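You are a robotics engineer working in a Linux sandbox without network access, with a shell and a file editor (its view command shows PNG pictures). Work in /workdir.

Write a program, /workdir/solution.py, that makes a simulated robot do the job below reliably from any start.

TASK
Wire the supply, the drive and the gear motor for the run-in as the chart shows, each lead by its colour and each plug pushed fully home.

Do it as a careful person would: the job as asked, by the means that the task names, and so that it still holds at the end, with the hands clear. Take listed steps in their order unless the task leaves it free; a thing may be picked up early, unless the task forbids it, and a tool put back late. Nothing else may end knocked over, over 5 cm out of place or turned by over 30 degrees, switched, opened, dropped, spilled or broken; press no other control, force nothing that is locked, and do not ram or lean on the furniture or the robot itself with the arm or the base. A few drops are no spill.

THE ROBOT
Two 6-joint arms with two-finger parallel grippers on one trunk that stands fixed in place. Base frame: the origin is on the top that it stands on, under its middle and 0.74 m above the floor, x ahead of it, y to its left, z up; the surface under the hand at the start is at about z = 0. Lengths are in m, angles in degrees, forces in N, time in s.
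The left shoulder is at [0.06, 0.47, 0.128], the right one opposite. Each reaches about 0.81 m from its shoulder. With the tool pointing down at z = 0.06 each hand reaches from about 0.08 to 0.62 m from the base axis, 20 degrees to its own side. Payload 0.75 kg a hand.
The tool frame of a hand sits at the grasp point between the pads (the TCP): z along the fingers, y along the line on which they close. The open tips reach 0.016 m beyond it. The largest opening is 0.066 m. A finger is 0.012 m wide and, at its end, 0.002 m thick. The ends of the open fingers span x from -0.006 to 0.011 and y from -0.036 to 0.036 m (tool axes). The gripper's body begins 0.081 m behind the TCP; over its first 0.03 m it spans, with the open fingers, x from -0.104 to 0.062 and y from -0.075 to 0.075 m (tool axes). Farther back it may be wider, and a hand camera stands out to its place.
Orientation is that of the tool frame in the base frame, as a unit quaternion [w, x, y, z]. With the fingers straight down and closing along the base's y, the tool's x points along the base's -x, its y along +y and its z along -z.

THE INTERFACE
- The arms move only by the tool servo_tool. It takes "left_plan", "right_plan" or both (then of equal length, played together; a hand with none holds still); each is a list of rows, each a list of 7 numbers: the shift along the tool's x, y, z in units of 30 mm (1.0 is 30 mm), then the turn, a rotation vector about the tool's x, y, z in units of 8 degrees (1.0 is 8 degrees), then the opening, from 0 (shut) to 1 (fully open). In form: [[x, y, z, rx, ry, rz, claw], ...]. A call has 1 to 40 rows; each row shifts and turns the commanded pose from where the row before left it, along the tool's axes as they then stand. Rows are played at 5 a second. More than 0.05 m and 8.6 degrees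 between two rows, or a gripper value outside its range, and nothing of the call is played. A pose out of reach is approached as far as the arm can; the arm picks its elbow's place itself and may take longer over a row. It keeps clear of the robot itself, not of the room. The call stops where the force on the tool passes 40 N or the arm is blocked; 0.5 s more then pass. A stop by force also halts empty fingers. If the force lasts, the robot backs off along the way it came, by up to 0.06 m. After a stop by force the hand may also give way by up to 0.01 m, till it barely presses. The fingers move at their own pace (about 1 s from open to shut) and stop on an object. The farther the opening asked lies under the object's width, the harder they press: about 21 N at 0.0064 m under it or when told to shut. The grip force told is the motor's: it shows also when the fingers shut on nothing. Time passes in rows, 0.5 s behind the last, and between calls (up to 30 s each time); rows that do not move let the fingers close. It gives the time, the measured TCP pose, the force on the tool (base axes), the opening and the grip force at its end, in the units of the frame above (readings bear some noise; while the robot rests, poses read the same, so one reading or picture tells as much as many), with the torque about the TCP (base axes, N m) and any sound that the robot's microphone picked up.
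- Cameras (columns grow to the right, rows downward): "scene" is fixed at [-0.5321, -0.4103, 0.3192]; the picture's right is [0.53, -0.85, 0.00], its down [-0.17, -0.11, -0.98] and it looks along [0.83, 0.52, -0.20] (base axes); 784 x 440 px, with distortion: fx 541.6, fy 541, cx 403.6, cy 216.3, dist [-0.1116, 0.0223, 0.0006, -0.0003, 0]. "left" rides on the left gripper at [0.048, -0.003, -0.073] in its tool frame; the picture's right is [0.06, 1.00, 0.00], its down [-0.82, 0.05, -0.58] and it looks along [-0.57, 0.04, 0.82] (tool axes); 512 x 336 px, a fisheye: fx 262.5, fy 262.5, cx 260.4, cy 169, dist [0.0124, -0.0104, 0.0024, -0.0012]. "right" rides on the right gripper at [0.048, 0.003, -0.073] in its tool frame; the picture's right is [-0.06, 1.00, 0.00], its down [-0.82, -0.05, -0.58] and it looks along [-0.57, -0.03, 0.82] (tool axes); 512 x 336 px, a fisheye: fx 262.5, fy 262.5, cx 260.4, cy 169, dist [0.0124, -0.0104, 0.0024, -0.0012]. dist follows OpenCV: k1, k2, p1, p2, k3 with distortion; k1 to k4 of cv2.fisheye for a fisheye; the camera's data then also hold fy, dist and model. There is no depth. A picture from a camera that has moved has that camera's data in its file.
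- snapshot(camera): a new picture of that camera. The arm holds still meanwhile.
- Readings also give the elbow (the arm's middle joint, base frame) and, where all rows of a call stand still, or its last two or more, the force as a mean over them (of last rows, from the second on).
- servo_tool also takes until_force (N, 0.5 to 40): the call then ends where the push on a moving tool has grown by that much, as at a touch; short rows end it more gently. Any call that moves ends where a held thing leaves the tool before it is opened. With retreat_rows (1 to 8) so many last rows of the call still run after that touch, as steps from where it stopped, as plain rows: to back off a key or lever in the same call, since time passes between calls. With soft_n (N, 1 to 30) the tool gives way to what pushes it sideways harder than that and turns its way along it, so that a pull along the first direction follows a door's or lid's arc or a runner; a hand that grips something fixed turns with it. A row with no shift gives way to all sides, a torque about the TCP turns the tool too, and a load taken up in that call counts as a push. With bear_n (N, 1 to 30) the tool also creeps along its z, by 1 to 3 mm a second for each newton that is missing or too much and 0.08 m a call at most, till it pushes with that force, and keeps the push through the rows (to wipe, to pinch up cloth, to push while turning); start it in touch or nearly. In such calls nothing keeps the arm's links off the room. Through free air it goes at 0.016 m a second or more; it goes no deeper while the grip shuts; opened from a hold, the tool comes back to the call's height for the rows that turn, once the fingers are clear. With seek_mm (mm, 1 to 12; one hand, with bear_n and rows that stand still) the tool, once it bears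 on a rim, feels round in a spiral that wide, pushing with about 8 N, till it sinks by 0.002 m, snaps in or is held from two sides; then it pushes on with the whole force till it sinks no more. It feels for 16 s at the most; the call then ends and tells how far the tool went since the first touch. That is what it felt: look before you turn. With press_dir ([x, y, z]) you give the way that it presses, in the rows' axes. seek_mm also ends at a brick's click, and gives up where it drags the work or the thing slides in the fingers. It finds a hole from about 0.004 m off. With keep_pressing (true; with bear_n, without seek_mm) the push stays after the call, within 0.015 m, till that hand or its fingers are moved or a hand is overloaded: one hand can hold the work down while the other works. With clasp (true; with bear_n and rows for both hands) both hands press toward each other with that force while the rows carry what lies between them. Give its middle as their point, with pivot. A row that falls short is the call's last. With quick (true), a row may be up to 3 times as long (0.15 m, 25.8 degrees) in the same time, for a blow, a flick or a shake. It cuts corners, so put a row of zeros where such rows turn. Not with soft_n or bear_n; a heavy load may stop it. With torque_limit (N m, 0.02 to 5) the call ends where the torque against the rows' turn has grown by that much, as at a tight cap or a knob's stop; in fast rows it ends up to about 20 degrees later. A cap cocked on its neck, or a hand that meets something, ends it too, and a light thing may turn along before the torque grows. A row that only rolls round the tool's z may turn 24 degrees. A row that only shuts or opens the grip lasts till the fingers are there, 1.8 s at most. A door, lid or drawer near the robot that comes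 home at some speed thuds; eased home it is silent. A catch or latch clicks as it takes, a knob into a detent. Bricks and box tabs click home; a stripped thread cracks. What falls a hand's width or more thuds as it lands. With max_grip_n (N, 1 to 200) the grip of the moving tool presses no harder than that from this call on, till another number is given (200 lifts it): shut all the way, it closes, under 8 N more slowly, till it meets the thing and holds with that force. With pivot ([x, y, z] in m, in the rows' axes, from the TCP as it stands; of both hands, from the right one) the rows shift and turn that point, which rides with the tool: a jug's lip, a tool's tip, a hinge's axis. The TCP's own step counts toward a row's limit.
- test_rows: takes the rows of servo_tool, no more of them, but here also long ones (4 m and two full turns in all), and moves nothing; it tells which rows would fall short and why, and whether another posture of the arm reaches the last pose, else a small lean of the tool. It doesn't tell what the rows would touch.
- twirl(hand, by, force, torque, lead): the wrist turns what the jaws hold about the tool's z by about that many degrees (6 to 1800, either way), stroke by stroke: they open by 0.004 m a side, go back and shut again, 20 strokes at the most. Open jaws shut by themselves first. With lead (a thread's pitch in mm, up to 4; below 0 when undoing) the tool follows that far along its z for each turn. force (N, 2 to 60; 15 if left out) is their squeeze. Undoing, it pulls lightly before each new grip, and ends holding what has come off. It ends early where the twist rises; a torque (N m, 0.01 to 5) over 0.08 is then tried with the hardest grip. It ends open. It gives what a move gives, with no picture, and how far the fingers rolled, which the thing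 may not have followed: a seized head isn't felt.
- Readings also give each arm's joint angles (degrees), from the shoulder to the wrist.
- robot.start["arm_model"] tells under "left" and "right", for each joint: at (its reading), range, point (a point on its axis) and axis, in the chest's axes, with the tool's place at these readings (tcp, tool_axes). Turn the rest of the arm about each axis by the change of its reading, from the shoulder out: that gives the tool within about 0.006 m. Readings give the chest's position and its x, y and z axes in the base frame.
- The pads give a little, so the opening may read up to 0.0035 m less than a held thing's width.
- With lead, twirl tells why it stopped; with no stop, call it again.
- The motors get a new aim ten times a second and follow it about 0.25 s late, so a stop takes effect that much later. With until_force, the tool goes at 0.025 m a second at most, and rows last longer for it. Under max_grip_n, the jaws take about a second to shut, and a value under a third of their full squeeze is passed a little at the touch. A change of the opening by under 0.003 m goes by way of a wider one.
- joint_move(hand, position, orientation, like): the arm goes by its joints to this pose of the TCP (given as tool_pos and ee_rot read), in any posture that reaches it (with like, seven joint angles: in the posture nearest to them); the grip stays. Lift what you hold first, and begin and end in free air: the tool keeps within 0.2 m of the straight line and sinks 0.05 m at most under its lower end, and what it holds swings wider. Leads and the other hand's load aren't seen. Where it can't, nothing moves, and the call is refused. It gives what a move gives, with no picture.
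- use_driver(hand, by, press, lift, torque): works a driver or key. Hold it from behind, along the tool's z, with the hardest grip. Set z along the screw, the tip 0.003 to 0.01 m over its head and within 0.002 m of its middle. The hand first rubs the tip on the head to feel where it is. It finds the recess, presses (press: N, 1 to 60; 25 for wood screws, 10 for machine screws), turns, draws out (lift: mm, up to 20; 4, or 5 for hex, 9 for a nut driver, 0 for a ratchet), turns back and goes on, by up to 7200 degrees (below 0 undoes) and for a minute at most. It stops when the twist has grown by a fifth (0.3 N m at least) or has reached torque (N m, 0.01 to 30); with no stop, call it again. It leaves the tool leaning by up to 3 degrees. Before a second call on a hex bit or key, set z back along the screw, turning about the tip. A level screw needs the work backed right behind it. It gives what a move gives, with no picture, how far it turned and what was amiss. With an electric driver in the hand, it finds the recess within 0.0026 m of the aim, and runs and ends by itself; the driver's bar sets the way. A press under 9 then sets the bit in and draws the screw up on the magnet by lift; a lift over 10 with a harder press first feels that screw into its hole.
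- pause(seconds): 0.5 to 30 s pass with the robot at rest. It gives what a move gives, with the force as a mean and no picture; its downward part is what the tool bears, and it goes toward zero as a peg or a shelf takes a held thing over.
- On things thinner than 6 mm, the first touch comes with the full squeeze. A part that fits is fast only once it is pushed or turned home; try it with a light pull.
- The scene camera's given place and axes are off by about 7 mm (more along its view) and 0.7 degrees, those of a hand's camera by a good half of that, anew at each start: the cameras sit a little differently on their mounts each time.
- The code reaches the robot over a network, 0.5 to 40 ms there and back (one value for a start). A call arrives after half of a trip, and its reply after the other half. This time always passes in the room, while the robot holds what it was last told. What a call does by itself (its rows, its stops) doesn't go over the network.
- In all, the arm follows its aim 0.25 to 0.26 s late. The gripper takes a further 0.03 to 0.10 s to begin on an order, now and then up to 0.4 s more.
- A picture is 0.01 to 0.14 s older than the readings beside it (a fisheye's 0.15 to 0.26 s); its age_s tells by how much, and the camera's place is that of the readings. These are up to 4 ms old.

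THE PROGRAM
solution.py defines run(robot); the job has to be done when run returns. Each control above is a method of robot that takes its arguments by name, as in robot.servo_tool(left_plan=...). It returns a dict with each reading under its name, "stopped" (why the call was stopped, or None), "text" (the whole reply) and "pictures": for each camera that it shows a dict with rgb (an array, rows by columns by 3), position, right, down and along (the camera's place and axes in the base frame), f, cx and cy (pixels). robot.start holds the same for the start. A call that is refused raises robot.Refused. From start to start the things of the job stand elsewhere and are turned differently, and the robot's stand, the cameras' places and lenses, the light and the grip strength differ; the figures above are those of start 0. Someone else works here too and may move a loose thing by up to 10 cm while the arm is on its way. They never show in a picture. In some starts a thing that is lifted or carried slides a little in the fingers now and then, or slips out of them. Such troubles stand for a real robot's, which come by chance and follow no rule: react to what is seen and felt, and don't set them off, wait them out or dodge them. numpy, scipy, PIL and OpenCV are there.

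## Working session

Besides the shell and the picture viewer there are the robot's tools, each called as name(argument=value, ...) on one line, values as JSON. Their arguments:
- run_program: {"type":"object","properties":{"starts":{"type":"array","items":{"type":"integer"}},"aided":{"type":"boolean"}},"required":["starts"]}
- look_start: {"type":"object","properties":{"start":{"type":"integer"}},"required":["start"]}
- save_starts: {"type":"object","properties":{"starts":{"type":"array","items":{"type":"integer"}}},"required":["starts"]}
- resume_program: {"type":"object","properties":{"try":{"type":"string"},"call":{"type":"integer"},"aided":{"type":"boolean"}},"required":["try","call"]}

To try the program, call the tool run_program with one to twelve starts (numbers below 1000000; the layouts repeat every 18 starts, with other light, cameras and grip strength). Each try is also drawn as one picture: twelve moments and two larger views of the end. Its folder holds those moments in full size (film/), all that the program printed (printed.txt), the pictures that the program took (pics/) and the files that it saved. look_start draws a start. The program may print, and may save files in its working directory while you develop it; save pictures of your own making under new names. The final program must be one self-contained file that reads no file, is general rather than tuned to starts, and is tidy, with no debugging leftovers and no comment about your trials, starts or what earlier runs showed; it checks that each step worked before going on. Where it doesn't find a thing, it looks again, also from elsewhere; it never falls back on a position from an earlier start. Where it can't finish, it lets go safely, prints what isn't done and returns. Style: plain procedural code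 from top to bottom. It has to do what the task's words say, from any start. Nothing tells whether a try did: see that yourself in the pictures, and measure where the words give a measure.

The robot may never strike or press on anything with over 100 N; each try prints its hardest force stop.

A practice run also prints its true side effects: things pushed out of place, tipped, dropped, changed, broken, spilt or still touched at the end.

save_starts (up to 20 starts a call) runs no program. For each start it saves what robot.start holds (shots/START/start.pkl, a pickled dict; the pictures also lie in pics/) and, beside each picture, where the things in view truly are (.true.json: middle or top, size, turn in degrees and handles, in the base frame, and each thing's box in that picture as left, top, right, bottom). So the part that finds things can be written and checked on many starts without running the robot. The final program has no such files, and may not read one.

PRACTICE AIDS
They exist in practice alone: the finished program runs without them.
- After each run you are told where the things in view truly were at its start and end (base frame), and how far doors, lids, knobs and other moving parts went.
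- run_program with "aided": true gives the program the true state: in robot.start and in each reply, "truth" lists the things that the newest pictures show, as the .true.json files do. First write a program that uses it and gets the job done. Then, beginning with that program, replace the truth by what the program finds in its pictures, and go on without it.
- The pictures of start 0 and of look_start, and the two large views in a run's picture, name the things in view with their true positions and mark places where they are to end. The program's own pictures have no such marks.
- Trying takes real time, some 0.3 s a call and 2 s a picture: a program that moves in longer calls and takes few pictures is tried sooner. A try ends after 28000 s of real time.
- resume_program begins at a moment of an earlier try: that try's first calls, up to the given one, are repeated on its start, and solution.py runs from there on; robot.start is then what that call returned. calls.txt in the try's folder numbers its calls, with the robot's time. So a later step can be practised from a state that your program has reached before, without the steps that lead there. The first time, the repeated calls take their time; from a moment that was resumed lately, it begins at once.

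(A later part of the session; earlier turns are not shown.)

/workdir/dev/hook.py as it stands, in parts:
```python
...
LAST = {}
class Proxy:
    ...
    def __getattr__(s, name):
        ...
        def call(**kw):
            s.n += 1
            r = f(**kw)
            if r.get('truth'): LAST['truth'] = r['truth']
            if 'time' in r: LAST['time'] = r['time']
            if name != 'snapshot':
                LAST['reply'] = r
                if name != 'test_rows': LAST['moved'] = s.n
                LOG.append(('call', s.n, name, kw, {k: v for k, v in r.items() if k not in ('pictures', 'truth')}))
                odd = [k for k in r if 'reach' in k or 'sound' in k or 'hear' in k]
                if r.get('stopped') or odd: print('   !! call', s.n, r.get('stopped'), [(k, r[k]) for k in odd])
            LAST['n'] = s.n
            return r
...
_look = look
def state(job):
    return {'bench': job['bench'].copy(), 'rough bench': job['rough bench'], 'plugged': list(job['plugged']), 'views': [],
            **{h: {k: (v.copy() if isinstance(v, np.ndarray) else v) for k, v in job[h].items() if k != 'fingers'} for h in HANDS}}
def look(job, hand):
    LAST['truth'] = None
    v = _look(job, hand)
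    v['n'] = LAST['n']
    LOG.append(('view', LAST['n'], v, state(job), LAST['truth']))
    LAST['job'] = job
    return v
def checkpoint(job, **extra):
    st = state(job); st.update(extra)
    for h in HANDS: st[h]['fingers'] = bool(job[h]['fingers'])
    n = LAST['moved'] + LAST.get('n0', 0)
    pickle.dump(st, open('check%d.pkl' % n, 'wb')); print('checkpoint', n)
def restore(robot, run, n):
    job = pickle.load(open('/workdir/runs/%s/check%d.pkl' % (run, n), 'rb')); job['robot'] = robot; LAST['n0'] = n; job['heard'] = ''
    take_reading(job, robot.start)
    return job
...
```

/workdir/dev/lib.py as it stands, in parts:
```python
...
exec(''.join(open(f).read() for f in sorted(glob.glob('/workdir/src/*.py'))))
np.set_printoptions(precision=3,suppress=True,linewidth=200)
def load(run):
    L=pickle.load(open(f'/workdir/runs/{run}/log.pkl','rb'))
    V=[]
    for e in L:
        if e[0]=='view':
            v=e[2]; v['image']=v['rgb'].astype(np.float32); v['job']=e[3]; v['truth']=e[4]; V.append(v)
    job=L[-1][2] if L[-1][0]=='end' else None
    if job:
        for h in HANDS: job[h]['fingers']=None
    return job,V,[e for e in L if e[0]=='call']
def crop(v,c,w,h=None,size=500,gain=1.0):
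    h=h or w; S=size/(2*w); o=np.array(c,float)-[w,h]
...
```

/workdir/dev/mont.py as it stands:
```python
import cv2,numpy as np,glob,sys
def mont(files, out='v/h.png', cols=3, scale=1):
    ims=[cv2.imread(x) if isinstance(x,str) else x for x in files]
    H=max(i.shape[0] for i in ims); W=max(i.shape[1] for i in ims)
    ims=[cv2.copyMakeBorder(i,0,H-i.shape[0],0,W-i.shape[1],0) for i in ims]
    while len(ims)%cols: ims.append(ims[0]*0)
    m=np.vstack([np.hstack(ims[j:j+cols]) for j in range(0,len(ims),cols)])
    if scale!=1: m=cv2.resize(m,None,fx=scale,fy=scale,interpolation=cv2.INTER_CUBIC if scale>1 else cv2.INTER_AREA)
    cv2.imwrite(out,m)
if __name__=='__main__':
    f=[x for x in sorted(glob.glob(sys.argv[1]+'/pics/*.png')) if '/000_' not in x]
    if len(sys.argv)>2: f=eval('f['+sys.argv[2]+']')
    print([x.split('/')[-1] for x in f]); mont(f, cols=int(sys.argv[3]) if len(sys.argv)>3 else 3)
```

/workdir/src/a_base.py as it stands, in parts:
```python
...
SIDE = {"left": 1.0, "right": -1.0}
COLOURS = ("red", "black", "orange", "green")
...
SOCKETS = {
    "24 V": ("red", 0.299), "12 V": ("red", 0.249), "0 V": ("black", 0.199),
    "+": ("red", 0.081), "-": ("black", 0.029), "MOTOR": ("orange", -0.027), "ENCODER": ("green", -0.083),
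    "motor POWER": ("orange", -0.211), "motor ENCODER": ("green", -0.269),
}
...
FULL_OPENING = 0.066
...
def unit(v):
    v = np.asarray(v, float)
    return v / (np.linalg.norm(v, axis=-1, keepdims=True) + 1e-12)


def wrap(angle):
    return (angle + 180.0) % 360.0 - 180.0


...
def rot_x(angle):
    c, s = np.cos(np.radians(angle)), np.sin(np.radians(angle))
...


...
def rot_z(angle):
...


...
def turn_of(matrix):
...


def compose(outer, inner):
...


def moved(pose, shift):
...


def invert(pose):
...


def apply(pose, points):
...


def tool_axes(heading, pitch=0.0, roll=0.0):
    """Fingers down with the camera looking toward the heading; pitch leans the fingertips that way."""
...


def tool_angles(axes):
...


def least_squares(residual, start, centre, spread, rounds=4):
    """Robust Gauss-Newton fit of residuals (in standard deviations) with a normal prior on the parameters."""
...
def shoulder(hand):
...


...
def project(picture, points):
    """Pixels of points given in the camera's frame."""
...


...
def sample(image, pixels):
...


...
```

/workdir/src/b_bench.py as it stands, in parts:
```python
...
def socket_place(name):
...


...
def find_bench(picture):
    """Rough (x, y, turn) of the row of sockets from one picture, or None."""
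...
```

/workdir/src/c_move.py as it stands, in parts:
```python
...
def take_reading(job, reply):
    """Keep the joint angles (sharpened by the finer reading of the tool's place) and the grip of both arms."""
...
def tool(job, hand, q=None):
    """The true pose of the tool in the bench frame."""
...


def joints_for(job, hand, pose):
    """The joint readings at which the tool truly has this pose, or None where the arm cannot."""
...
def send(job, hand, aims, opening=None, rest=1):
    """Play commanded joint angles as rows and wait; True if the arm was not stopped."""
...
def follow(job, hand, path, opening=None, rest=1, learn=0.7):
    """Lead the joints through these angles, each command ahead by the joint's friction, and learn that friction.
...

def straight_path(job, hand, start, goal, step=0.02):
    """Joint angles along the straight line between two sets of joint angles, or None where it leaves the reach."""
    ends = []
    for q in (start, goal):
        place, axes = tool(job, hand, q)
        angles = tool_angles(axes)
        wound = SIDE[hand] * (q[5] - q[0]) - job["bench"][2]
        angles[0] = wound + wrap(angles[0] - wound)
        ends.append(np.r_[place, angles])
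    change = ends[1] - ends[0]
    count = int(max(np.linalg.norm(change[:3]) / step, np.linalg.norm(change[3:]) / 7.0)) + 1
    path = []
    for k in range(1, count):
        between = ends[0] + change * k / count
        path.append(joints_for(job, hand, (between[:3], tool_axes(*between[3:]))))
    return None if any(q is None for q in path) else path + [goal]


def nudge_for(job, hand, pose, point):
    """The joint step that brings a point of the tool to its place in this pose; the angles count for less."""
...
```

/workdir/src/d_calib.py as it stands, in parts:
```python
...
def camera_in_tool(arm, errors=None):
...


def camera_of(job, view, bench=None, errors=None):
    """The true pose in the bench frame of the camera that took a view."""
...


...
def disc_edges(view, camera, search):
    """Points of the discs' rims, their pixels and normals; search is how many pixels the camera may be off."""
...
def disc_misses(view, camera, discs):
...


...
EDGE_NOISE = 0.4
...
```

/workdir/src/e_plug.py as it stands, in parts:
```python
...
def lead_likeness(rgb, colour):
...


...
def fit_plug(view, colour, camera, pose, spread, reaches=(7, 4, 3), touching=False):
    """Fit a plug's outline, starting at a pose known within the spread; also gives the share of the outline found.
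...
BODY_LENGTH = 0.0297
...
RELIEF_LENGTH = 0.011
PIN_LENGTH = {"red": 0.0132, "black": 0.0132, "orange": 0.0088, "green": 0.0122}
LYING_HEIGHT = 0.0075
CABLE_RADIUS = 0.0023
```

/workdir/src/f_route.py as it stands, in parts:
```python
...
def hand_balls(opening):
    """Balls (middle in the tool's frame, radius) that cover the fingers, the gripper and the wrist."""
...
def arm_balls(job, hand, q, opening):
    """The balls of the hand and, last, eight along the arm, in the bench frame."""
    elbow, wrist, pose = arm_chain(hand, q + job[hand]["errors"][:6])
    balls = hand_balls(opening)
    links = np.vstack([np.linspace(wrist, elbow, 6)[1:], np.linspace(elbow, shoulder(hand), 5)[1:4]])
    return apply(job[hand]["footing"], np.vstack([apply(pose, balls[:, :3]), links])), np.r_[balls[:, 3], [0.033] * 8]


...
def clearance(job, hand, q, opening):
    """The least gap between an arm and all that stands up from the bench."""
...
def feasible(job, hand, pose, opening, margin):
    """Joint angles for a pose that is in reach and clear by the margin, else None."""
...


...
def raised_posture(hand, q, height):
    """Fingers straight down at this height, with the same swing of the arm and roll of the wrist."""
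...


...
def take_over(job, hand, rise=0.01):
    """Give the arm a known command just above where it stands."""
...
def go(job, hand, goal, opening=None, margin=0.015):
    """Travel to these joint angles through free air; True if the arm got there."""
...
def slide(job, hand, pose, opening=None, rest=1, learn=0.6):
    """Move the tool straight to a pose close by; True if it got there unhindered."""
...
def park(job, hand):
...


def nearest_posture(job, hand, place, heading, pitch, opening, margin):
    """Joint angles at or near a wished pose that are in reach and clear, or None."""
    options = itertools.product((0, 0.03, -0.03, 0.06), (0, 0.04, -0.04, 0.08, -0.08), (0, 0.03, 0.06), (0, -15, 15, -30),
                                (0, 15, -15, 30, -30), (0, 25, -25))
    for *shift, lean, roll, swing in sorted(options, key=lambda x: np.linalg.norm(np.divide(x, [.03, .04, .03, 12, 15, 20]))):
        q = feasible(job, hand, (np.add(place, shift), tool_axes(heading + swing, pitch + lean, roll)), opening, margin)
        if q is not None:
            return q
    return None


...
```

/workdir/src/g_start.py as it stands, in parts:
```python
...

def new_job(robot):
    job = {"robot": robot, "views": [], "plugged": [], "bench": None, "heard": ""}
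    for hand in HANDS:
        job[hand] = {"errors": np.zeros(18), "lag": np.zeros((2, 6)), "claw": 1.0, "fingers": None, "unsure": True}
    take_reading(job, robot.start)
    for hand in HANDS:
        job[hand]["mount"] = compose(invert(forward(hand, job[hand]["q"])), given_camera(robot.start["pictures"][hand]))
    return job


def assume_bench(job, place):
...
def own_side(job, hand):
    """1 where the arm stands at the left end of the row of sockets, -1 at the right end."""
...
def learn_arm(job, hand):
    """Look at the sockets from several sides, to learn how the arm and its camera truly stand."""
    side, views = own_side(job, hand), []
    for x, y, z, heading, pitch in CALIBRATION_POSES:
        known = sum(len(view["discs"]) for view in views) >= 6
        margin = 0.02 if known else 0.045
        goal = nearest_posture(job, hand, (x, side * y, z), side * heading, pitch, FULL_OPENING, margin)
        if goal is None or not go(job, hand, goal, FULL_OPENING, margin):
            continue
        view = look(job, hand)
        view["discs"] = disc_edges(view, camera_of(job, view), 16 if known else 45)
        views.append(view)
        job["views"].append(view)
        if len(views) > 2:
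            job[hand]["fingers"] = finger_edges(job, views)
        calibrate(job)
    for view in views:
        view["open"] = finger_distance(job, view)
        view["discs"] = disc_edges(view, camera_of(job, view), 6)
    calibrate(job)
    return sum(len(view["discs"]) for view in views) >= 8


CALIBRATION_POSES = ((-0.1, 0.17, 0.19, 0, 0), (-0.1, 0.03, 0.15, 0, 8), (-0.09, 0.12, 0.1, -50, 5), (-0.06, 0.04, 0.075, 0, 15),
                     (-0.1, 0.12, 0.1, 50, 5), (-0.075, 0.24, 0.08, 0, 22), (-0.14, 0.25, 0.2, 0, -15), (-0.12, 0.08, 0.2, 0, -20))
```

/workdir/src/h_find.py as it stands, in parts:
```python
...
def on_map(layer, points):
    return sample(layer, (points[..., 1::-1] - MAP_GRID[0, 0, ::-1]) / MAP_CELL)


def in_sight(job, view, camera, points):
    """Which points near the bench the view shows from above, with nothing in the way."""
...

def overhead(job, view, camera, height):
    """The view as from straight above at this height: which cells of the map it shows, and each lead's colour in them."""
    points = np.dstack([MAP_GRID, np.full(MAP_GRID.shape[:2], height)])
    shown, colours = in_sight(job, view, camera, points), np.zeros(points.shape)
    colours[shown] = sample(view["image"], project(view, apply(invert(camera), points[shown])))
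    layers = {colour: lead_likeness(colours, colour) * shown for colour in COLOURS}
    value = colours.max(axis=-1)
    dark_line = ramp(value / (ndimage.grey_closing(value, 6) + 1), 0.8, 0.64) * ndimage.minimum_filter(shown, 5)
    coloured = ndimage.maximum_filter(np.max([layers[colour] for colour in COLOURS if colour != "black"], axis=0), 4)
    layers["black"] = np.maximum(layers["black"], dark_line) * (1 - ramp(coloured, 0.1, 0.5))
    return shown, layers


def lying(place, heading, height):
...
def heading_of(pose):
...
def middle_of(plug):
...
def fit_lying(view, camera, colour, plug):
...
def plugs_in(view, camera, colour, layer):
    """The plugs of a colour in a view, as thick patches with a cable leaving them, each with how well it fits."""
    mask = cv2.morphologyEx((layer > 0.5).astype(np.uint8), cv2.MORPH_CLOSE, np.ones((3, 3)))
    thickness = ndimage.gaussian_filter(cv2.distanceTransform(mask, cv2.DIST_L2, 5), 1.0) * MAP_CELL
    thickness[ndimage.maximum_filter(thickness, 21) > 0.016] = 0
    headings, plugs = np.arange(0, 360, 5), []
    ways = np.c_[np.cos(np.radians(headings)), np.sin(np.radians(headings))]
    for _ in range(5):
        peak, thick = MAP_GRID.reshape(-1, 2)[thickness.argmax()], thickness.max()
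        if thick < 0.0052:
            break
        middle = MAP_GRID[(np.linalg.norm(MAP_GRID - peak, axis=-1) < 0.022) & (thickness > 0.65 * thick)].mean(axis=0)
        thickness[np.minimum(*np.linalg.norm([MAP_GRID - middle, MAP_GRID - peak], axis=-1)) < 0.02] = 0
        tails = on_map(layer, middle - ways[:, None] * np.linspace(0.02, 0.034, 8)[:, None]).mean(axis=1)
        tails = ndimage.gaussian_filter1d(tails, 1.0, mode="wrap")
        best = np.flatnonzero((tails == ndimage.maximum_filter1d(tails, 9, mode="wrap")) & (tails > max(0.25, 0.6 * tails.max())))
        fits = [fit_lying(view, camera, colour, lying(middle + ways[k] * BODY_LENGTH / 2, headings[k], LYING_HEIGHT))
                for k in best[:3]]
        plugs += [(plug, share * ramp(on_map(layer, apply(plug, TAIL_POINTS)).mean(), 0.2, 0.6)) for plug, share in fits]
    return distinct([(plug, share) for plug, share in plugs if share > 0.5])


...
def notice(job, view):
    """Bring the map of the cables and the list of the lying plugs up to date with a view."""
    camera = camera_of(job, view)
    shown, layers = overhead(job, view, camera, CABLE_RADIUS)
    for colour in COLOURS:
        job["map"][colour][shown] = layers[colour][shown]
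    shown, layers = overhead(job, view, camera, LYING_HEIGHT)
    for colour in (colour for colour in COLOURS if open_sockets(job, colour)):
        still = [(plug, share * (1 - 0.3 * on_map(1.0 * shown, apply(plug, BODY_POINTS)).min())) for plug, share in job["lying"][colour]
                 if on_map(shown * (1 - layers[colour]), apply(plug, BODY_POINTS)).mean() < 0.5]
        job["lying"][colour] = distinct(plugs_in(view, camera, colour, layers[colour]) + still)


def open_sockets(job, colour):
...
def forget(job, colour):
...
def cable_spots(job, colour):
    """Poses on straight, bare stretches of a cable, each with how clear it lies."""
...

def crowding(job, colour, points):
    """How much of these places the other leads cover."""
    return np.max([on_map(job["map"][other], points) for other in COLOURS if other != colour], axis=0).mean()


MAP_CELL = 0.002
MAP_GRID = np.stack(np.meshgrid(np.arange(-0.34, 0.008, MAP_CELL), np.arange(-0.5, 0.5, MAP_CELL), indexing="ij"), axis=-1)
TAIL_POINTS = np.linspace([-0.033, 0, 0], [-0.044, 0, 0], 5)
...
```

```bash
cd /workdir; python3 - <<'E'
s=open('src/h_find.py').read()
a=s.index('def overhead'); b=s.index('    layers = {colour: lead_likeness(colours')
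s=s[:a]+'''def overhead(view, camera, shown, height):
    """The view as from straight above at this height: how much each shown cell of the map has each lead's colour."""
    colours = np.zeros(MAP_GRID.shape)
    colours[shown] = sample(view["image"], project(view, apply(invert(camera), MAP_GRID[shown] + [0, 0, height])))
'''+s[b:]
s=s.replace("    return shown, layers\n","    return layers\n")
s=s.replace('''    shown, layers = overhead(job, view, camera, CABLE_RADIUS)
    for colour in COLOURS:
        job["map"][colour][shown] = layers[colour][shown]
    shown, layers = overhead(job, view, camera, LYING_HEIGHT)
''','''    shown = in_sight(job, view, camera, MAP_GRID + [0, 0, LYING_HEIGHT])
    for colour, layer in overhead(view, camera, shown, CABLE_RADIUS).items():
        job["map"][colour][shown] = layer[shown]
    layers = overhead(view, camera, shown, LYING_HEIGHT)
''')
s=s.replace("MAP_GRID[0, 0, ::-1]","MAP_GRID[0, 0, 1::-1]")
s=s.replace("MAP_GRID.reshape(-1, 2)","MAP_GRID.reshape(-1, 3)")
s=s.replace("ways = np.c_[np.cos(np.radians(headings)), np.sin(np.radians(headings))]","ways = np.array([rot_z(heading)[:, 0] for heading in headings])")
s=s.replace('np.arange(-0.5, 0.5, MAP_CELL), indexing="ij"), axis=-1)','np.arange(-0.5, 0.5, MAP_CELL), 0.0, indexing="ij"), axis=-1)[:, :, 0]')
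s=s.replace('''def crowding(job, colour, points):''','''def survey(job, colour, near):
    """Look down on the bench from one place after another, the nearest first, until a lead's free plugs are found."""
    places = [(rank + abs(own_side(job, hand) * y - near) / 0.1 + 0.5 * (hand != job["working"]), hand, x, y, z, heading, pitch)
              for hand in HANDS for rank, x, y, z, heading, pitch in SURVEY_POSES]
    for _, hand, x, y, z, heading, pitch in sorted(places):
        if len(job["lying"][colour]) >= len(open_sockets(job, colour)):
            return
        work_with(job, hand)
        side = own_side(job, hand)
        goal = nearest_posture(job, hand, (x, side * y, z), side * heading, pitch, FULL_OPENING, 0.02)
        if goal is not None and go(job, hand, goal, FULL_OPENING):
            notice(job, look(job, hand))
            note("survey", hand, x, y, pitch, [(middle_of(plug)[:2].round(3), round(heading_of(plug)), round(share, 2)) for plug, share in job["lying"][colour]])


def crowding(job, colour, points):''')
s+='''SURVEY_POSES = ((0.0, -0.11, 0.21, 0.19, 0, 0), (0.0, -0.11, 0.06, 0.19, 0, 0), (1.2, -0.14, 0.25, 0.2, 0, -20),
                (1.2, -0.13, 0.1, 0.2, 0, -20), (3.0, -0.12, 0.1, 0.14, -50, 0), (3.0, -0.12, 0.2, 0.14, 40, 0))
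'''
open('src/h_find.py','w').write(s)

s=open('src/f_route.py').read()
s=s.replace('''    """The balls of the hand and, last, eight along the arm, in the bench frame."""''','''    """The balls of the hand with its load and, last, eight along the arm, in the bench frame."""''')
s=s.replace("    balls = hand_balls(opening)\n","    balls = np.vstack([*job[hand][\"load\"], hand_balls(opening)])\n")
s=s.replace('''def nearest_posture(''','''def work_with(job, hand):
    """Get the other arm out of this one's way."""
    park(job, HANDS[hand == "left"])
    job["working"] = hand


def nearest_posture(''')
s=s.replace('''        angles = tool_angles(axes)
        wound = SIDE[hand] * (q[5] - q[0]) - job["bench"][2]
        angles[0] = wound + wrap(angles[0] - wound)
''','''        angles = tool_angles(axes)
        angles[0] = wound(job, hand, q)
''')
open('src/f_route.py','w').write(s)
s=open('src/c_move.py').read()
s=s.replace('''        angles = tool_angles(axes)
        wound = SIDE[hand] * (q[5] - q[0]) - job["bench"][2]
        angles[0] = wound + wrap(angles[0] - wound)
        ends.append(np.r_[place, angles])
''','''        ends.append(np.r_[place, wound_heading(job, hand, q), tool_angles(axes)[1:]])
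''')
s=s.replace('''def straight_path(''','''def wound_heading(job, hand, q):
    """The tool's heading, counted on beyond half a turn as the wrist rolls."""
    rough = SIDE[hand] * (q[5] - q[0]) - job["bench"][2]
    return rough + wrap(tool_angles(tool(job, hand, q)[1])[0] - rough)


def straight_path(''')
open('src/c_move.py','w').write(s)

s=open('src/g_start.py').read()
a=s.index('def new_job'); b=s.index('    take_reading(job, robot.start)')
s=s[:a]+'''def new_job(robot):
    job = {"robot": robot, "views": [], "plugged": [], "bench": None, "heard": "", "working": None, "failed": [],
           "chart": dict(CHART), "map": {}, "lying": {}}
    for colour in COLOURS:
        forget(job, colour)
    for hand in HANDS:
        job[hand] = {"errors": np.zeros(18), "lag": np.zeros((2, 6)), "claw": 1.0, "fingers": None, "unsure": True, "load": []}
'''+s[b:]
s=s.replace('''CALIBRATION_POSES = ''','''def get_ready(job):
    """Find the sockets, learn both arms on them and find the leads; False if the sockets are not found."""
    place = find_bench(job["robot"].start["pictures"]["scene"])
    if place is None:
        return False
    assume_bench(job, place)
    for hand in HANDS:
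        work_with(job, hand)
        learn_arm(job, hand)
    for view in job["views"]:
        if view["survey"]:
            notice(job, view)
    return True


CHART = {"red": ("24 V", "+"), "black": ("0 V", "-"), "orange": ("MOTOR", "motor POWER"), "green": ("ENCODER", "motor ENCODER")}
CALIBRATION_POSES = ''')
s=s.replace('''        view["discs"] = disc_edges(view, camera_of(job, view), 16 if known else 45)
''','''        view.update(discs=disc_edges(view, camera_of(job, view), 16 if known else 45), survey=z > 0.12)
''')
open('src/g_start.py','w').write(s)
E
cat > src/i_pick.py <<'E'


# ---------------------------------------------------------------- choosing a grip

def grip_pose(grip):
    """The tool's pose with its pads on both sides of the grip's spot and the fingertips just above the bench."""
    frame = rot_z(grip["swing"]) @ grip["spot"][1] @ rot_x(grip["roll"])
    axes = frame @ tool_axes(0, grip["pitch"])
    place = grip["spot"][0] - axes @ PAD
    width, gap = (2 * CABLE_RADIUS, -0.0005) if grip["cable"] else (0.018, 0.001)
    lowest = min(apply((place, axes), FINGERTIPS + [0, side * width / 2, 0])[:, 2].min() for side in (1, -1))
    return place + frame[:, 2] / frame[2, 2] * (gap - lowest), axes


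def backed_off(pose, distance):
    return moved(pose, -distance * pose[1][:, 2])


def held_pose(pose, plug):
    """Where in the tool's frame a lying plug comes to sit as the fingers shut on it at this pose."""
    across = pose[1][:, 1]
    flat = unit(across * [1, 1, 0])
    middle = middle_of(plug) - flat * (across @ (middle_of(plug) - pose[0])) / (across @ flat)
    along = np.cross(flat, [0, 0, 1])
    along *= np.sign(along @ plug[1][:, 0])
    return compose(invert(pose), (middle + along * BODY_LENGTH / 2, np.c_[along, across, np.cross(along, across)]))


def grips_on(job, colour, plug, spot, cable, swings, pitches, rolls):
    """Ways to take hold of a spot, each with a cost for being askew, crowded or tried in vain before."""
    width = 0.002 if cable else LYING_HEIGHT
    for swing in swings:
        frame = spot[0], rot_z(swing) @ spot[1]
        crowd = [crowding(job, colour, apply(frame, [[x, side * (width + y), 0] for x in (-0.006, 0, 0.006) for y in reach]))
                 for reach in ((-width, 0.002, 0.005), (0.007, 0.01)) for side in (1, -1)]
        askew = abs(wrap(2 * swing)) / 2
        opening = 2 * width + (0.009 if max(crowd) > 0.1 else 0.016) + 0.0003 * askew
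        for hand, pitch, roll in itertools.product(HANDS, pitches, rolls):
            grip = {"hand": hand, "colour": colour, "plug": plug, "spot": spot, "cable": cable, "opening": opening,
                    "swing": swing, "pitch": pitch, "roll": roll, "socket": None}
            place, axes = grip_pose(grip)
            again = sum(0.7 + 2.0 * (np.trace(axes.T @ failed[1]) > 2.95) for failed in job["failed"]
                        if np.linalg.norm(failed[0] - place) < 0.012)
            grip["cost"] = (8 * max(crowd[:2]) + max(crowd) + again + askew / 15 + abs(pitch - pitches[0]) / 20 + (roll / 15) ** 2
                            + max(0, np.linalg.norm(place - apply(job[hand]["footing"], shoulder(hand))) - 0.45) / 0.1)
            yield grip


def within_reach(job, grip, pose):
    """Joint angles for gripping at this pose if the hand can come in along its fingers, else None."""
    q = feasible(job, grip["hand"], pose, grip["opening"], 0.004)
    above = None if q is None else feasible(job, grip["hand"], backed_off(pose, APPROACH), grip["opening"], 0.008)
    return q if above is not None and abs(above - q).max() < 60 else None


def socket_for(job, colour, plug):
    """The left end of a lead goes to its left socket, so that the cable makes no loop."""
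    names = sorted(open_sockets(job, colour), key=lambda name: SOCKETS[name][1])
    others = [middle_of(other) for other, _ in job["lying"][colour][:2] if other is not plug]
    outward = middle_of(plug) - others[0] if others else plug[1][:, 0]
    return names[-1 if outward[1] > 0 else 0]


def serves_socket(job, grip, name):
    """Whether the hand can take the plug with this grip and bring it home without winding up its cable."""
    hand, pose = grip["hand"], grip_pose(grip)
    q = within_reach(job, grip, pose)
    entry = None if q is None else entry_for(job, hand, grip["colour"], name, held_pose(pose, grip["plug"]))
    return entry is not None and abs(wound_heading(job, hand, q) - wound_heading(job, hand, entry[1])) < 165


def body_grips(job, colour, plug, swings, pitches, rolls):
    return list(grips_on(job, colour, plug, (middle_of(plug), plug[1]), False, swings, pitches, rolls))


def free_plugs(job, colour):
    return [plug for plug, _ in job["lying"][colour][:len(open_sockets(job, colour))]]


def plugging_grip(job, colour):
    """The best grip that takes a plug of this lead straight to its socket, or None."""
    rolls = (0, 4, -4) if colour == "green" else (0, 6, -6, 12, -12, 18, -18)
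    grips = [grip for plug in free_plugs(job, colour) for grip in body_grips(job, colour, plug, (0, 10, -10), (18, 24, 13), rolls)]
    for grip in sorted(grips, key=lambda grip: grip["cost"]):
        name = socket_for(job, colour, grip["plug"])
        if grip["cost"] < 4.5 and serves_socket(job, grip, name):
            return dict(grip, socket=name)
    return None


def shifting_grip(job, colour):
    """The best grip, on a plug or on the cable near it, for laying that plug in a better place; or None."""
    grips, spots = [], cable_spots(job, colour)
    swings, rolls = (0, 180, 20, -20, 160, -160, 38, -38, 142, -142), (0, 10, -10, 20, -20, 28, -28)
    for plug in free_plugs(job, colour):
        grips += body_grips(job, colour, plug, swings, (10, -5, 25, 38), rolls[:5])
        for spot, score in spots:
            apart = np.linalg.norm(spot[0] - apply(plug, [-BODY_LENGTH - RELIEF_LENGTH, 0, 0]))
            if 0.008 < apart < 0.14:
                grips += [dict(grip, cost=grip["cost"] + 2 - score + apart / 0.03)
                          for grip in grips_on(job, colour, plug, spot, True, swings, (0, 15, 30), rolls)]
    for grip in sorted(grips, key=lambda grip: grip["cost"]):
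        if within_reach(job, grip, grip_pose(grip)) is not None and resting_pose(job, grip) is not None:
            return grip
    return None


def resting_pose(job, grip):
    """The tool's pose for laying the gripped end down in the open, where a hand can take it to its socket; or None."""
    colour, hand, pose = grip["colour"], grip["hand"], grip_pose(grip)
    name = socket_for(job, colour, grip["plug"])
    start = joints_for(job, hand, pose)
    plug = lying(grip["plug"][0], heading_of(grip["plug"]) + wrap(2 * grip["swing"]) / 2, LYING_HEIGHT)
    anchors = [socket_place(other) - [0.06, 0, 0] for other in job["chart"][colour] if other in job["plugged"]]
    options = []
    for x, y, heading in itertools.product((-0.1, -0.12, -0.14, -0.16), np.arange(-0.3, 0.31, 0.03), range(-90, 91, 30)):
        target = lying(np.array([x, y]) + rot_z(heading)[:2, 0] * BODY_LENGTH / 2, heading, LYING_HEIGHT)
        way = np.linalg.norm(middle_of(target) - middle_of(plug))
        if way > 0.025 and all(np.linalg.norm(apply(target, [-0.06, 0, 0]) - anchor) < 0.24 for anchor in anchors):
            options.append((way / 0.08 + abs(wrap(heading - heading_of(grip["plug"]))) / 50 + abs(heading) / 150 + abs(x + 0.115) / 0.05
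                            + abs(y - SOCKETS[name][1]) / 0.25 + 12 * crowding(job, colour, apply(target, ROOM_POINTS)), target))
    for _, target in sorted(options, key=lambda option: option[0])[:150]:
        rest = compose(compose(target, invert(plug)), pose)
        q = within_reach(job, grip, rest)
        if (q is not None and abs(wound_heading(job, hand, q) - wound_heading(job, hand, start)) < 150
                and any(serves_socket(job, again, name) for again in body_grips(job, colour, target, (0,), (18, 13), (0,)))):
            return rest
    return None


# ---------------------------------------------------------------- picking up and laying down

def find_again(job, grip, view):
    """The grip, set right by a close view; None if the lead is no longer there."""
    notice(job, view)
    if grip["cable"]:
        spots = [(None, spot) for spot, _ in cable_spots(job, grip["colour"])]
    else:
        spots = [(plug, (middle_of(plug), plug[1])) for plug, _ in job["lying"][grip["colour"]]]
    for plug, spot in sorted(spots, key=lambda pair: np.linalg.norm(pair[1][0] - grip["spot"][0])):
        turned = wrap(heading_of(spot) - heading_of(grip["spot"]))
        turned = wrap(2 * turned) / 2 if grip["cable"] else turned
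        if np.linalg.norm(spot[0] - grip["spot"][0]) < 0.012 and abs(turned) < 15:
            return dict(grip, plug=plug or grip["plug"], spot=(spot[0], rot_z(turned) @ grip["spot"][1]))
    return None


def take_hold(job, grip):
    """Come down on the spot and shut the fingers; gives the grip as taken, or None where nothing is rightly held."""
    hand, colour = grip["hand"], grip["colour"]
    work_with(job, hand)
    job["failed"].append(grip_pose(grip))
    if not go(job, hand, joints_for(job, hand, backed_off(grip_pose(grip), APPROACH)), 0.044, 0.01):
        note("no way to the grip")
        return None
    grip = find_again(job, grip, look(job, hand))
    if grip is None or within_reach(job, grip, grip_pose(grip)) is None:
        note("not there" if grip is None else "no longer in reach")
        return None
    if not slide(job, hand, backed_off(grip_pose(grip), 0.024), grip["opening"] + 0.004):
        return None
    if not grip["cable"]:
        view = look(job, hand)
        plug, share = fit_lying(view, camera_of(job, view), colour, grip["plug"])
        note("close fit", round(share, 2), ((plug[0] - grip["plug"][0]) * 1000).round(1), round(heading_of(plug) - heading_of(grip["plug"]), 1))
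        if share > 0.4:
            grip = dict(grip, plug=plug, spot=(middle_of(plug), plug[1]))
    pose = grip_pose(grip)
    if slide(job, hand, backed_off(pose, 0.006), grip["opening"]) and slide(job, hand, pose, learn=0.0):
        send(job, hand, [], 0.0, rest=5)
        note("shut", job[hand]["opening"], ((tool(job, hand)[0] - pose[0]) * 1000).round(1))
        if holds(job, grip):
            return grip
    let_go(job, hand, grip["opening"])
    return None


def holds(job, grip):
    low, high = (0.0008, 0.008) if grip["cable"] else (0.012, 0.0175 if grip["socket"] else 0.022)
    return low < job[grip["hand"]]["opening"] < high


def let_go(job, hand, opening):
    """Ease off, open the fingers and draw them away."""
    if job[hand]["unsure"]:
        take_over(job, hand, 0.0)
    follow(job, hand, [job[hand]["q"]], learn=0.0)
    send(job, hand, [], opening, rest=4)
    draw_back(job, hand)


def draw_back(job, hand):
    place, axes = tool(job, hand)
    for way in (-axes[:, 2], np.array([0, 0, 1.0]), unit([-1, 0, 2])):
        pose = place + way * max(0.045, (CARRY_HEIGHT - place[2]) / way[2]), axes
        if feasible(job, hand, pose, job[hand]["opening"], 0.002) is not None:
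            return slide(job, hand, pose)
    return False


def lay_down(job, grip, pose):
    hand = grip["hand"]
    if go(job, hand, joints_for(job, hand, backed_off(pose, APPROACH)), margin=0.008):
        slide(job, hand, moved(pose, [0, 0, 0.001]), learn=0.0)
    let_go(job, hand, grip["opening"] + 0.004)


FINGERTIPS = np.array([[-0.002, 0.0, 0.0152], [0.0085, 0.0, 0.0162]])
PAD = np.array([0.003, 0.0, 0.0105])
APPROACH = 0.06
CARRY_HEIGHT = 0.085
ROOM_POINTS = np.array([[x, y, 0] for x in np.arange(-0.04, 0.011, 0.005) for y in np.arange(-0.018, 0.019, 0.004)])
E
cat > src/j_insert.py <<'E'


# ---------------------------------------------------------------- plugging in

def sharp_camera(job, view):
    """The camera's pose, set right by the discs that the view shows."""
    discs = disc_edges(view, camera_of(job, view), 8)
    if not discs:
        return camera_of(job, view)

    def residual(x):
        misses = disc_misses(view, camera_of(job, dict(view, q=view["q"] + x)), discs)
        return (misses + job[view["hand"]]["errors"][17]) / EDGE_NOISE

    return camera_of(job, dict(view, q=view["q"] + least_squares(residual, np.zeros(6), np.zeros(6), np.full(6, 0.1))))


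def aim_pose(colour, name, held, roll, gap):
    """The tool's pose that has the held plug square before a socket, the pin's tip this far from the face."""
    return compose((socket_place(name) - [gap + PIN_LENGTH[colour], 0, 0], rot_x(roll)), invert(held))


def entry_for(job, hand, colour, name, held):
    """A roll of the held plug at which the hand can bring it home, with the joint angles there; or None."""
    for roll in (0,) if colour == "green" else (0, 10, -10, 20, -20, 30, -30, 40, -40):
        before = aim_pose(colour, name, held, roll, STAND_OFF)
        poses = aim_pose(colour, name, held, roll, -PIN_LENGTH[colour]), before, moved(before, [0, 0, 0.03])
        joints = [feasible(job, hand, pose, 0.024, 0.0015) for pose in poses]
        if all(q is not None for q in joints) and np.ptp(joints, axis=0).max() < 40:
            return roll, joints[0]
    return None


def see_held(job, view, colour, held, touching=False):
    """The plug's pose in the hand, from a view and the pose it is thought to have; None if it is not made out."""
    camera = sharp_camera(job, view)
    hand_pose = compose(camera, invert(camera_in_tool(job[view["hand"]])))
    fits = []
    for spread, reaches, doubt in (([0.0015, 0.0004, 0.001 if touching else 0.0005, 0.1, 5, 2], (6, 3, 3), 0.0),
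                                   ([0.005, 0.0005, 0.002, 0.1, 12, 3], (14, 8, 4, 3), 0.15)):
        plug, share = fit_plug(view, colour, camera, compose(hand_pose, held), spread, reaches, touching)
        fits.append((share - doubt, compose(invert(hand_pose), plug)))
        note("   held", round(share, 2), *show_held(fits[-1][1]))
        if share > 0.75:
            break
    share, held = max(fits, key=lambda fit: fit[0])
    return (held if share > 0.25 else None), hand_pose


def line_up(job, hand, pose, tip):
    """Creep up to a pose until the tip is in line with its place there."""
    for back in (0.004, 0.002, 0.001, 0.0, 0.0, 0.0):
        if not follow(job, hand, [job[hand]["q"] + nudge_for(job, hand, moved(pose, [-back, 0, 0]), tip)], learn=0.35):
            return
        miss = apply(tool(job, hand), tip) - apply(pose, tip)
        if back < 0.002 and np.linalg.norm(miss[1:]) < 0.0004:
            return


def push_home(job, hand, pose, tip):
    """Push the tip in from its pose at the face for as long as it advances; gives its depth and if it snapped home."""
    already, depths, lean = len(job["heard"]), [-0.01, -0.002], np.zeros(3)
    for command in np.arange(0.002, 0.045, 0.003):
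        free = slide(job, hand, moved(pose, lean + [command, 0, 0]), learn=0.0)
        depth = (apply(tool(job, hand), tip) - apply(pose, tip))[0]
        note("   push", round(command * 1000), ((apply(tool(job, hand), tip) - apply(pose, tip)) * 1000).round(1), job[hand]["force"], (lean * 1000).round(1))
        if "snap" in job["heard"][already:]:
            return depth, True
        if depth > 0.0025:
            lean -= (apply(tool(job, hand), PAD) - apply(pose, PAD)) * [0, 0.7, 0.7]
        on_face = depth < 0.0035 and depth - depths[-1] < 0.0006 and command - depth > 0.004
        jammed = depth < 0.007 and depth - depths[-2] < 0.0007
        if not free or on_face or jammed or job[hand]["force"][0] < -28:
            break
        depths.append(depth)
    return depth, False


def plug_in(job, grip, held):
    """Carry the held plug to its socket and push it home; True if it snapped in."""
    hand, colour, name = grip["hand"], grip["colour"], grip["socket"]
    entry = entry_for(job, hand, colour, name, held)
    if entry is None:
        return False
    roll = entry[0]
    before = aim_pose(colour, name, held, roll, STAND_OFF)
    job[hand]["load"] = [np.r_[apply(held, [x, 0, 0]), radius] for x, radius in ((0.008, 0.005), (-0.007, 0.008), (-0.03, 0.008))]
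    arrived = go(job, hand, joints_for(job, hand, moved(before, [0, 0, 0.03])), margin=0.008)
    job[hand]["load"] = []
    if not (arrived and holds(job, grip) and slide(job, hand, before)):
        return False
    checkpoint(job, grip=grip, held=held)
    touching = False
    for offset in SEARCH:
        seen, hand_pose = see_held(job, look(job, hand), colour, held, touching)
        if seen is None or not holds(job, grip):
            return False
        tip = apply(seen, [PIN_LENGTH[colour], 0, 0])
        correction = apply(tool(job, hand), tip) - apply(hand_pose, tip)
        note("   tip", ((apply(hand_pose, tip) - socket_place(name)) * 1000).round(1), "correction", (correction * 1000).round(1))
        if offset != SEARCH[0]:
            held = seen
            slide(job, hand, moved(tool(job, hand), [-0.007 - max(0, apply(hand_pose, tip)[0]), 0, 0]), learn=0.0)
        pose = moved(aim_pose(colour, name, seen, roll, 0), correction + np.r_[0, offset] / 1000)
        if feasible(job, hand, moved(pose, [PIN_LENGTH[colour], 0, 0]), job[hand]["opening"], -0.002) is None:
            note("   no room to push")
            return False
        line_up(job, hand, moved(pose, [-0.002, 0, 0]), tip)
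        depth, snapped = push_home(job, hand, pose, tip)
        if snapped:
            return True
        touching = depth < 0.003
    return False


def is_home(job, view, colour, name):
    """Whether a view shows a plug in this socket with its body up against the face."""
    plug, share = fit_plug(view, colour, camera_of(job, view), (socket_place(name), np.eye(3)),
                           [0.003, 0.0005, 0.0005, 15, 3, 2], (8, 4, 3))
    note("   home?", name, round(share, 2), ((plug[0] - socket_place(name)) * 1000).round(1), turn_of(plug[1]).round(1))
    return share > 0.3 and plug[0][0] > -0.004


STAND_OFF = 0.012
SEARCH = ((0.0, 0.001), (0, 0), (0, 1.2), (0, -1.2), (1.2, 0), (-1.2, 0))
E
cat > src/k_run.py <<'E'


# ---------------------------------------------------------------- the job

def put_back(job, grip):
    """Lay a plug that did not go in back on the bench."""
    hand = grip["hand"]
    slide(job, hand, moved(tool(job, hand), [-0.022, 0, 0]), learn=0.0)
    if job[hand]["opening"] < 0.001:
        let_go(job, hand, grip["opening"])
    else:
        draw_back(job, hand)
        lay_down(job, grip, resting_pose(job, grip) or grip_pose(grip))


def work_on(job, colour):
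    """Take one step with a lead: plug one end in, or lay it where it can be taken.  True if a plug went home."""
    grip = plugging_grip(job, colour) or shifting_grip(job, colour)
    if grip is None:
        note("no grip for", colour)
        forget(job, colour)
        return False
    note("GRIP", *show_grip(grip))
    others = [middle_of(plug)[1] for plug in free_plugs(job, colour) if plug is not grip["plug"]]
    grip = take_hold(job, grip)
    if grip is None:
        return False
    hand, name = grip["hand"], grip["socket"]
    held = held_pose(tool(job, hand), grip["plug"])
    draw_back(job, hand)
    if name is None:
        rest = resting_pose(job, grip) or grip_pose(grip)
        note("lay down at", rest[0], tool_angles(rest[1]))
        lay_down(job, grip, rest)
    elif plug_in(job, grip, held):
        job["plugged"].append(name)
        let_go(job, hand, 0.026)
        is_home(job, look(job, hand), colour, name)
    else:
        put_back(job, grip)
    forget(job, colour)
    job["near"] = others[0] if others and name in job["plugged"] else tool(job, hand)[0][1]
    return name in job["plugged"]


def urgency(job, colour):
    """A begun lead comes first, then the one nearest the faces, where the plugged leads will hang."""
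    plugs = free_plugs(job, colour)
    nearest = max([middle_of(plug)[0] for plug in plugs], default=-0.1)
    return 2 * (len(open_sockets(job, colour)) == 1) + nearest / 0.1 - 0.6 * job["setbacks"][colour]


def wire_up(job):
    while True:
        colours = [colour for colour in COLOURS if open_sockets(job, colour) and job["setbacks"][colour] < MOST_SETBACKS]
        if not colours:
            return
        colour = max(colours, key=lambda each: urgency(job, each))
        checkpoint(job)
        note("== LEAD", colour, job["plugged"], job["setbacks"])
        survey(job, colour, job["near"])
        if not work_on(job, colour):
            job["setbacks"][colour] += 1


def run(robot):
    job = new_job(robot)
    if get_ready(job):
        wire_up(job)
    for hand in HANDS:
        park(job, hand)
    for colour in COLOURS:
        for name in open_sockets(job, colour):
            print(f"Not done: the {colour} lead is not plugged into {name}.")


MOST_SETBACKS = 6
E
python3 - <<'E'
s=open('/workdir/src/g_start.py').read()
s=s.replace('"chart": dict(CHART), "map": {}, "lying": {}}','"chart": dict(CHART), "map": {}, "lying": {}, "near": 0.0, "setbacks": dict.fromkeys(COLOURS, 0)}')
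open('/workdir/src/g_start.py','w').write(s)
s=open('/workdir/dev/hook.py').read()
a=s.index('def state(job)'); b=s.index('def look(job, hand)')
s=s[:a]+'''import copy
def note(*a): print('[%s]' % (LAST.get('n', 0) + LAST.get('n0', 0)), *a)
def show_held(pose):
    pose = compose((np.zeros(3), tool_axes(0)), pose)
    return (pose[0] * 1000).round(1), Rotation.from_matrix(pose[1]).as_euler('ZYX', degrees=True).round(1)
def show_grip(g):
    return g['hand'], g['colour'], g['socket'], 'cable' if g['cable'] else 'body', g['spot'][0][:2].round(3), round(heading_of(g['spot'])), 'swing/pitch/roll', g['swing'], g['pitch'], g['roll'], 'open %.3f cost %.1f' % (g['opening'], g['cost'])
def state(job, full=False):
    st = {k: copy.deepcopy(v) for k, v in job.items() if k not in ('robot', 'views', 'map', *HANDS)}
    st['views'] = []
    if full: st['map'] = {c: m.astype(np.float32) for c, m in job['map'].items()}
    for h in HANDS: st[h] = {k: (bool(v) if k == 'fingers' else copy.deepcopy(v)) for k, v in job[h].items()}
    return st
'''+s[b:]
s=s.replace("    st = state(job); st.update(extra)\n    for h in HANDS: st[h]['fingers'] = bool(job[h]['fingers'])\n","    st = state(job, True); st.update(extra)\n")
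s=s.replace("; job['heard'] = ''\n","\n")
s=s.replace("print('   !! call', s.n,","print('   !! call', s.n + LAST.get('n0', 0),")
open('/workdir/dev/hook.py','w').write(s)
s=open('/workdir/dev/lib.py').read()
s=s.replace("np.set_printoptions(","note=print\nnp.set_printoptions(")
s=s.replace("""    if job:
        for h in HANDS: job[h]['fingers']=None
""","")
s+='''
def show_held(pose):
    pose = compose((np.zeros(3), tool_axes(0)), pose)
    return (pose[0] * 1000).round(1), Rotation.from_matrix(pose[1]).as_euler('ZYX', degrees=True).round(1)
def show_grip(g):
    return g['hand'], g['colour'], g['socket'], 'cable' if g['cable'] else 'body', g['spot'][0][:2].round(3), round(heading_of(g['spot'])), 'swing/pitch/roll', g['swing'], g['pitch'], g['roll'], 'open %.3f cost %.1f' % (g['opening'], g['cost'])
'''
open('/workdir/dev/lib.py','w').write(s)
E
cat > /tmp/a.py <<'E'
import sys; sys.path.insert(0,'/workdir/dev')
from lib import *
for name in ('009_start0','009_start3','009_start5'):
    job=pickle.load(open(f'dev/cal_{name}.pkl','rb')); job.update(plugged=[],map={},lying={},chart=dict(CHART),failed=[])
    for c in COLOURS: forget(job,c)
    for h in HANDS: job[h]['load']=[]; job[h]['q']=raised_posture(h,np.zeros(6),0.32)
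    for i,v in enumerate(job['views']):
        if i%8 in (0,1,6,7): notice(job,v)
    for c in COLOURS:
        for e in list(job['lying'][c]):
            keep=job['lying'][c]; job['lying'][c]=[e]
            t=time.time(); g=plugging_grip(job,c); t1=time.time(); g2=shifting_grip(job,c)
            print(name,c,middle_of(e[0])[:2],round(heading_of(e[0])),'%.1f %.1f'%(t1-t,time.time()-t1)); print('    ',*(show_grip(g) if g else [None])); print('    ',*(show_grip(g2) if g2 else [None]), g2 and resting_pose(job,g2)[0], g2 and tool_angles(resting_pose(job,g2)[1]).round())
            job['lying'][c]=keep
E
export OMP_NUM_THREADS=1 OPENBLAS_NUM_THREADS=1; python3 /tmp/a.py
```

```text
Still running in the background as job /tmp/bash_jobs.1000/a4f9a5b32ccc (pid 3869).
```

```bash
cat /tmp/bash_jobs.1000/a4f9a5b32ccc/stdout /tmp/bash_jobs.1000/a4f9a5b32ccc/stderr; kill -- -$(cat /tmp/bash_jobs.1000/a4f9a5b32ccc/pid); cd /workdir; export OMP_NUM_THREADS=1 OPENBLAS_NUM_THREADS=1; timeout 100 python3 -u /tmp/a.py
```

```text
009_start0 red [-0.122 -0.025] -94 0.0 2.4
     right red + body [-0.122 -0.025] -94 swing/pitch/roll 0 18 -6 open 0.031 cost 0.5
     right red None body [-0.122 -0.025] -94 swing/pitch/roll 180 10 0 open 0.031 cost 0.3 [-0.1    0.001  0.018] [90. 10.  0.]
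009_start0 red [-0.054  0.324] 79 0.1 2.1
     left red 24 V body [-0.054  0.324] 79 swing/pitch/roll 0 18 -12 open 0.031 cost 0.6
     left red None body [-0.054  0.324] 79 swing/pitch/roll 180 10 20 open 0.031 cost 1.8 [-0.105  0.301  0.02 ] [-123.    9.   20.]
009_start0 black [-0.052 -0.138] -85 0.1 2.0
     right black - body [-0.052 -0.138] -85 swing/pitch/roll 10 18 12 open 0.034 cost 1.3
     right black None body [-0.052 -0.138] -85 swing/pitch/roll 180 10 0 open 0.031 cost 0.0 [-0.1   -0.119  0.018] [90. 10.  0.]
009_start0 black [-0.045  0.215] 79 0.1 2.1
     left black 0 V body [-0.045  0.215] 79 swing/pitch/roll -10 18 -12 open 0.034 cost 1.3
     left black None body [-0.045  0.215] 79 swing/pitch/roll 180 10 20 open 0.031 cost 1.8 [-0.125  0.211  0.02 ] [-123.    9.   20.]
009_start0 orange [-0.153  0.154] 104 0.2 3.0
     left orange MOTOR body [-0.153  0.154] 104 swing/pitch/roll -10 18 12 open 0.034 cost 1.8
     left orange None body [-0.153  0.154] 104 swing/pitch/roll 180 10 0 open 0.031 cost 0.7 [-0.12   0.149  0.018] [-90.  10.   0.]
009_start0 orange [-0.208 -0.187] -106 0.3 2.8
     right orange motor POWER body [-0.208 -0.187] -106 swing/pitch/roll 0 18 -18 open 0.031 cost 1.9
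     right orange None body [-0.208 -0.187] -106 swing/pitch/roll 180 10 0 open 0.031 cost 0.5 [-0.16  -0.179  0.018] [90. 10.  0.]
```

```bash
cd /workdir; export OMP_NUM_THREADS=1 OPENBLAS_NUM_THREADS=1; cat > /tmp/b.py <<'E'
import sys; sys.path.insert(0,'/workdir/dev')
from lib import *
job=pickle.load(open(f'dev/cal_009_start0.pkl','rb')); job.update(plugged=[],map={},lying={},chart=dict(CHART),failed=[])
for c in COLOURS: forget(job,c)
for h in HANDS: job[h]['load']=[]; job[h]['q']=raised_posture(h,np.zeros(6),0.32)
for i,v in enumerate(job['views']):
    if i%8 in (0,1,6,7): notice(job,v)
for plug,_ in job['lying']['green']:
  print(middle_of(plug),heading_of(plug))
  for g in body_grips(job,'green',plug,(0,),(18,24,13),(0,)):
    pose=grip_pose(g); held=held_pose(pose,plug); h=g['hand']
    print(h,g['pitch'],round(g['cost'],1),within_reach(job,g,pose), show_held(held))
    for n in ('ENCODER','motor ENCODER'):
        q=joints_for(job,h,aim_pose('green',n,held,0,-0.0122)); print('   ',n,q,None if q is None else clearance(job,h,q,0.024))
E
timeout 100 python3 -u /tmp/b.py
```

```text
[-0.138 -0.23   0.007] -88.12528752205397
left 18 2.7 None (array([ 10.9,   0. , -15.7]), array([ 0., 18., -0.]))
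    ENCODER [ 80.188  51.139  43.101 -18.047  82.493  83.519] 0.005111044905530828
    motor ENCODER None None
left 24 3.0 None (array([ 10.2,   0. , -17.4]), array([ 0., 24., -0.]))
    ENCODER [ 82.241  50.264  46.189 -24.247  80.506  87.031] 0.005031603545624487
    motor ENCODER None None
left 13 2.9 None (array([ 11.4,   0. , -14.1]), array([-0., 13.,  0.]))
    ENCODER [ 78.442  52.303  40.027 -12.969  84.684  80.855] 0.004512939550396763
    motor ENCODER None None
right 18 0.0 [ 84.061   5.396 130.358  -6.462  63.151 171.794] (array([ 10.9,   0. , -15.7]), array([ 0., 18., -0.]))
    ENCODER [ 76.351  15.314 105.975 -24.467  56.942  85.31 ] 0.005111044905533881
    motor ENCODER [ 63.921 -14.545 142.75  -25.891  46.668  76.421] -0.004305660557115017
right 24 0.3 None (array([ 10.2,   0. , -17.4]), array([ 0., 24., -0.]))
    ENCODER [ 79.306  15.285 107.671 -32.119  56.568  92.891] 0.0050316035456114145
    motor ENCODER [ 68.974 -15.088 145.041 -35.197  46.292  88.167] 0.00503160354561988
right 13 0.2 [ 83.512   2.025 133.76   -5.92   58.136 170.998] (array([ 11.4,   0. , -14.1]), array([-0., 13.,  0.]))
    ENCODER [ 73.873  15.687 104.435 -18.229  57.924  79.229] 0.004512939550408809
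    motor ENCODER [ 59.91  -13.507 140.734 -18.623  47.975  67.365] -0.011351774320561291
[-0.188  0.118  0.007] 100.56543941761075
left 18 0.1 [  90.322   23.539  101.484    3.32    72.307 -168.654] (array([ 10.9,   0. , -15.7]), array([ 0., 18.,  0.]))
    ENCODER [ 80.188  51.139  43.101 -18.047  82.493  83.519] 0.005111044905530717
    motor ENCODER None None
left 24 0.4 [  89.807   27.467   96.341    4.119   79.467 -169.244] (array([ 10.2,   0. , -17.4]), array([ 0., 24.,  0.]))
    ENCODER [ 82.241  50.264  46.189 -24.247  80.506  87.031] 0.005031603545624487
    motor ENCODER None None
left 13 0.4 [  90.805   20.398  105.763    2.552   66.229 -167.982] (array([ 11.4,   0. , -14.1]), array([ 0., 13.,  0.]))
    ENCODER [ 78.442  52.303  40.027 -12.969  84.684  80.855] 0.004512939550396763
    motor ENCODER None None
right 18 1.6 [ 91.014  40.971  70.973   0.658  51.495 -13.937] (array([ 10.9,   0. , -15.7]), array([ 0., 18.,  0.]))
    ENCODER [ 76.351  15.314 105.975 -24.467  56.942  85.31 ] 0.005111044905533825
    motor ENCODER [ 63.921 -14.545 142.75  -25.891  46.668  76.421] -0.004305660557115058
right 24 1.8 [ 90.578  37.662  78.602   3.199  41.392 -16.381] (array([ 10.2,   0. , -17.4]), array([ 0., 24.,  0.]))
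    ENCODER [ 79.306  15.285 107.671 -32.119  56.568  92.891] 0.0050316035456114145
    motor ENCODER [ 68.974 -15.088 145.041 -35.197  46.292  88.167] 0.0050316035456199355
right 13 1.8 [ 91.36   44.381  63.739  -0.828  60.191 -12.594] (array([ 11.4,   0. , -14.1]), array([ 0., 13.,  0.]))
    ENCODER [ 73.873  15.687 104.435 -18.229  57.924  79.229] 0.004512939550408809
    motor ENCODER [ 59.91  -13.507 140.734 -18.623  47.975  67.365] -0.011351774320561243
```

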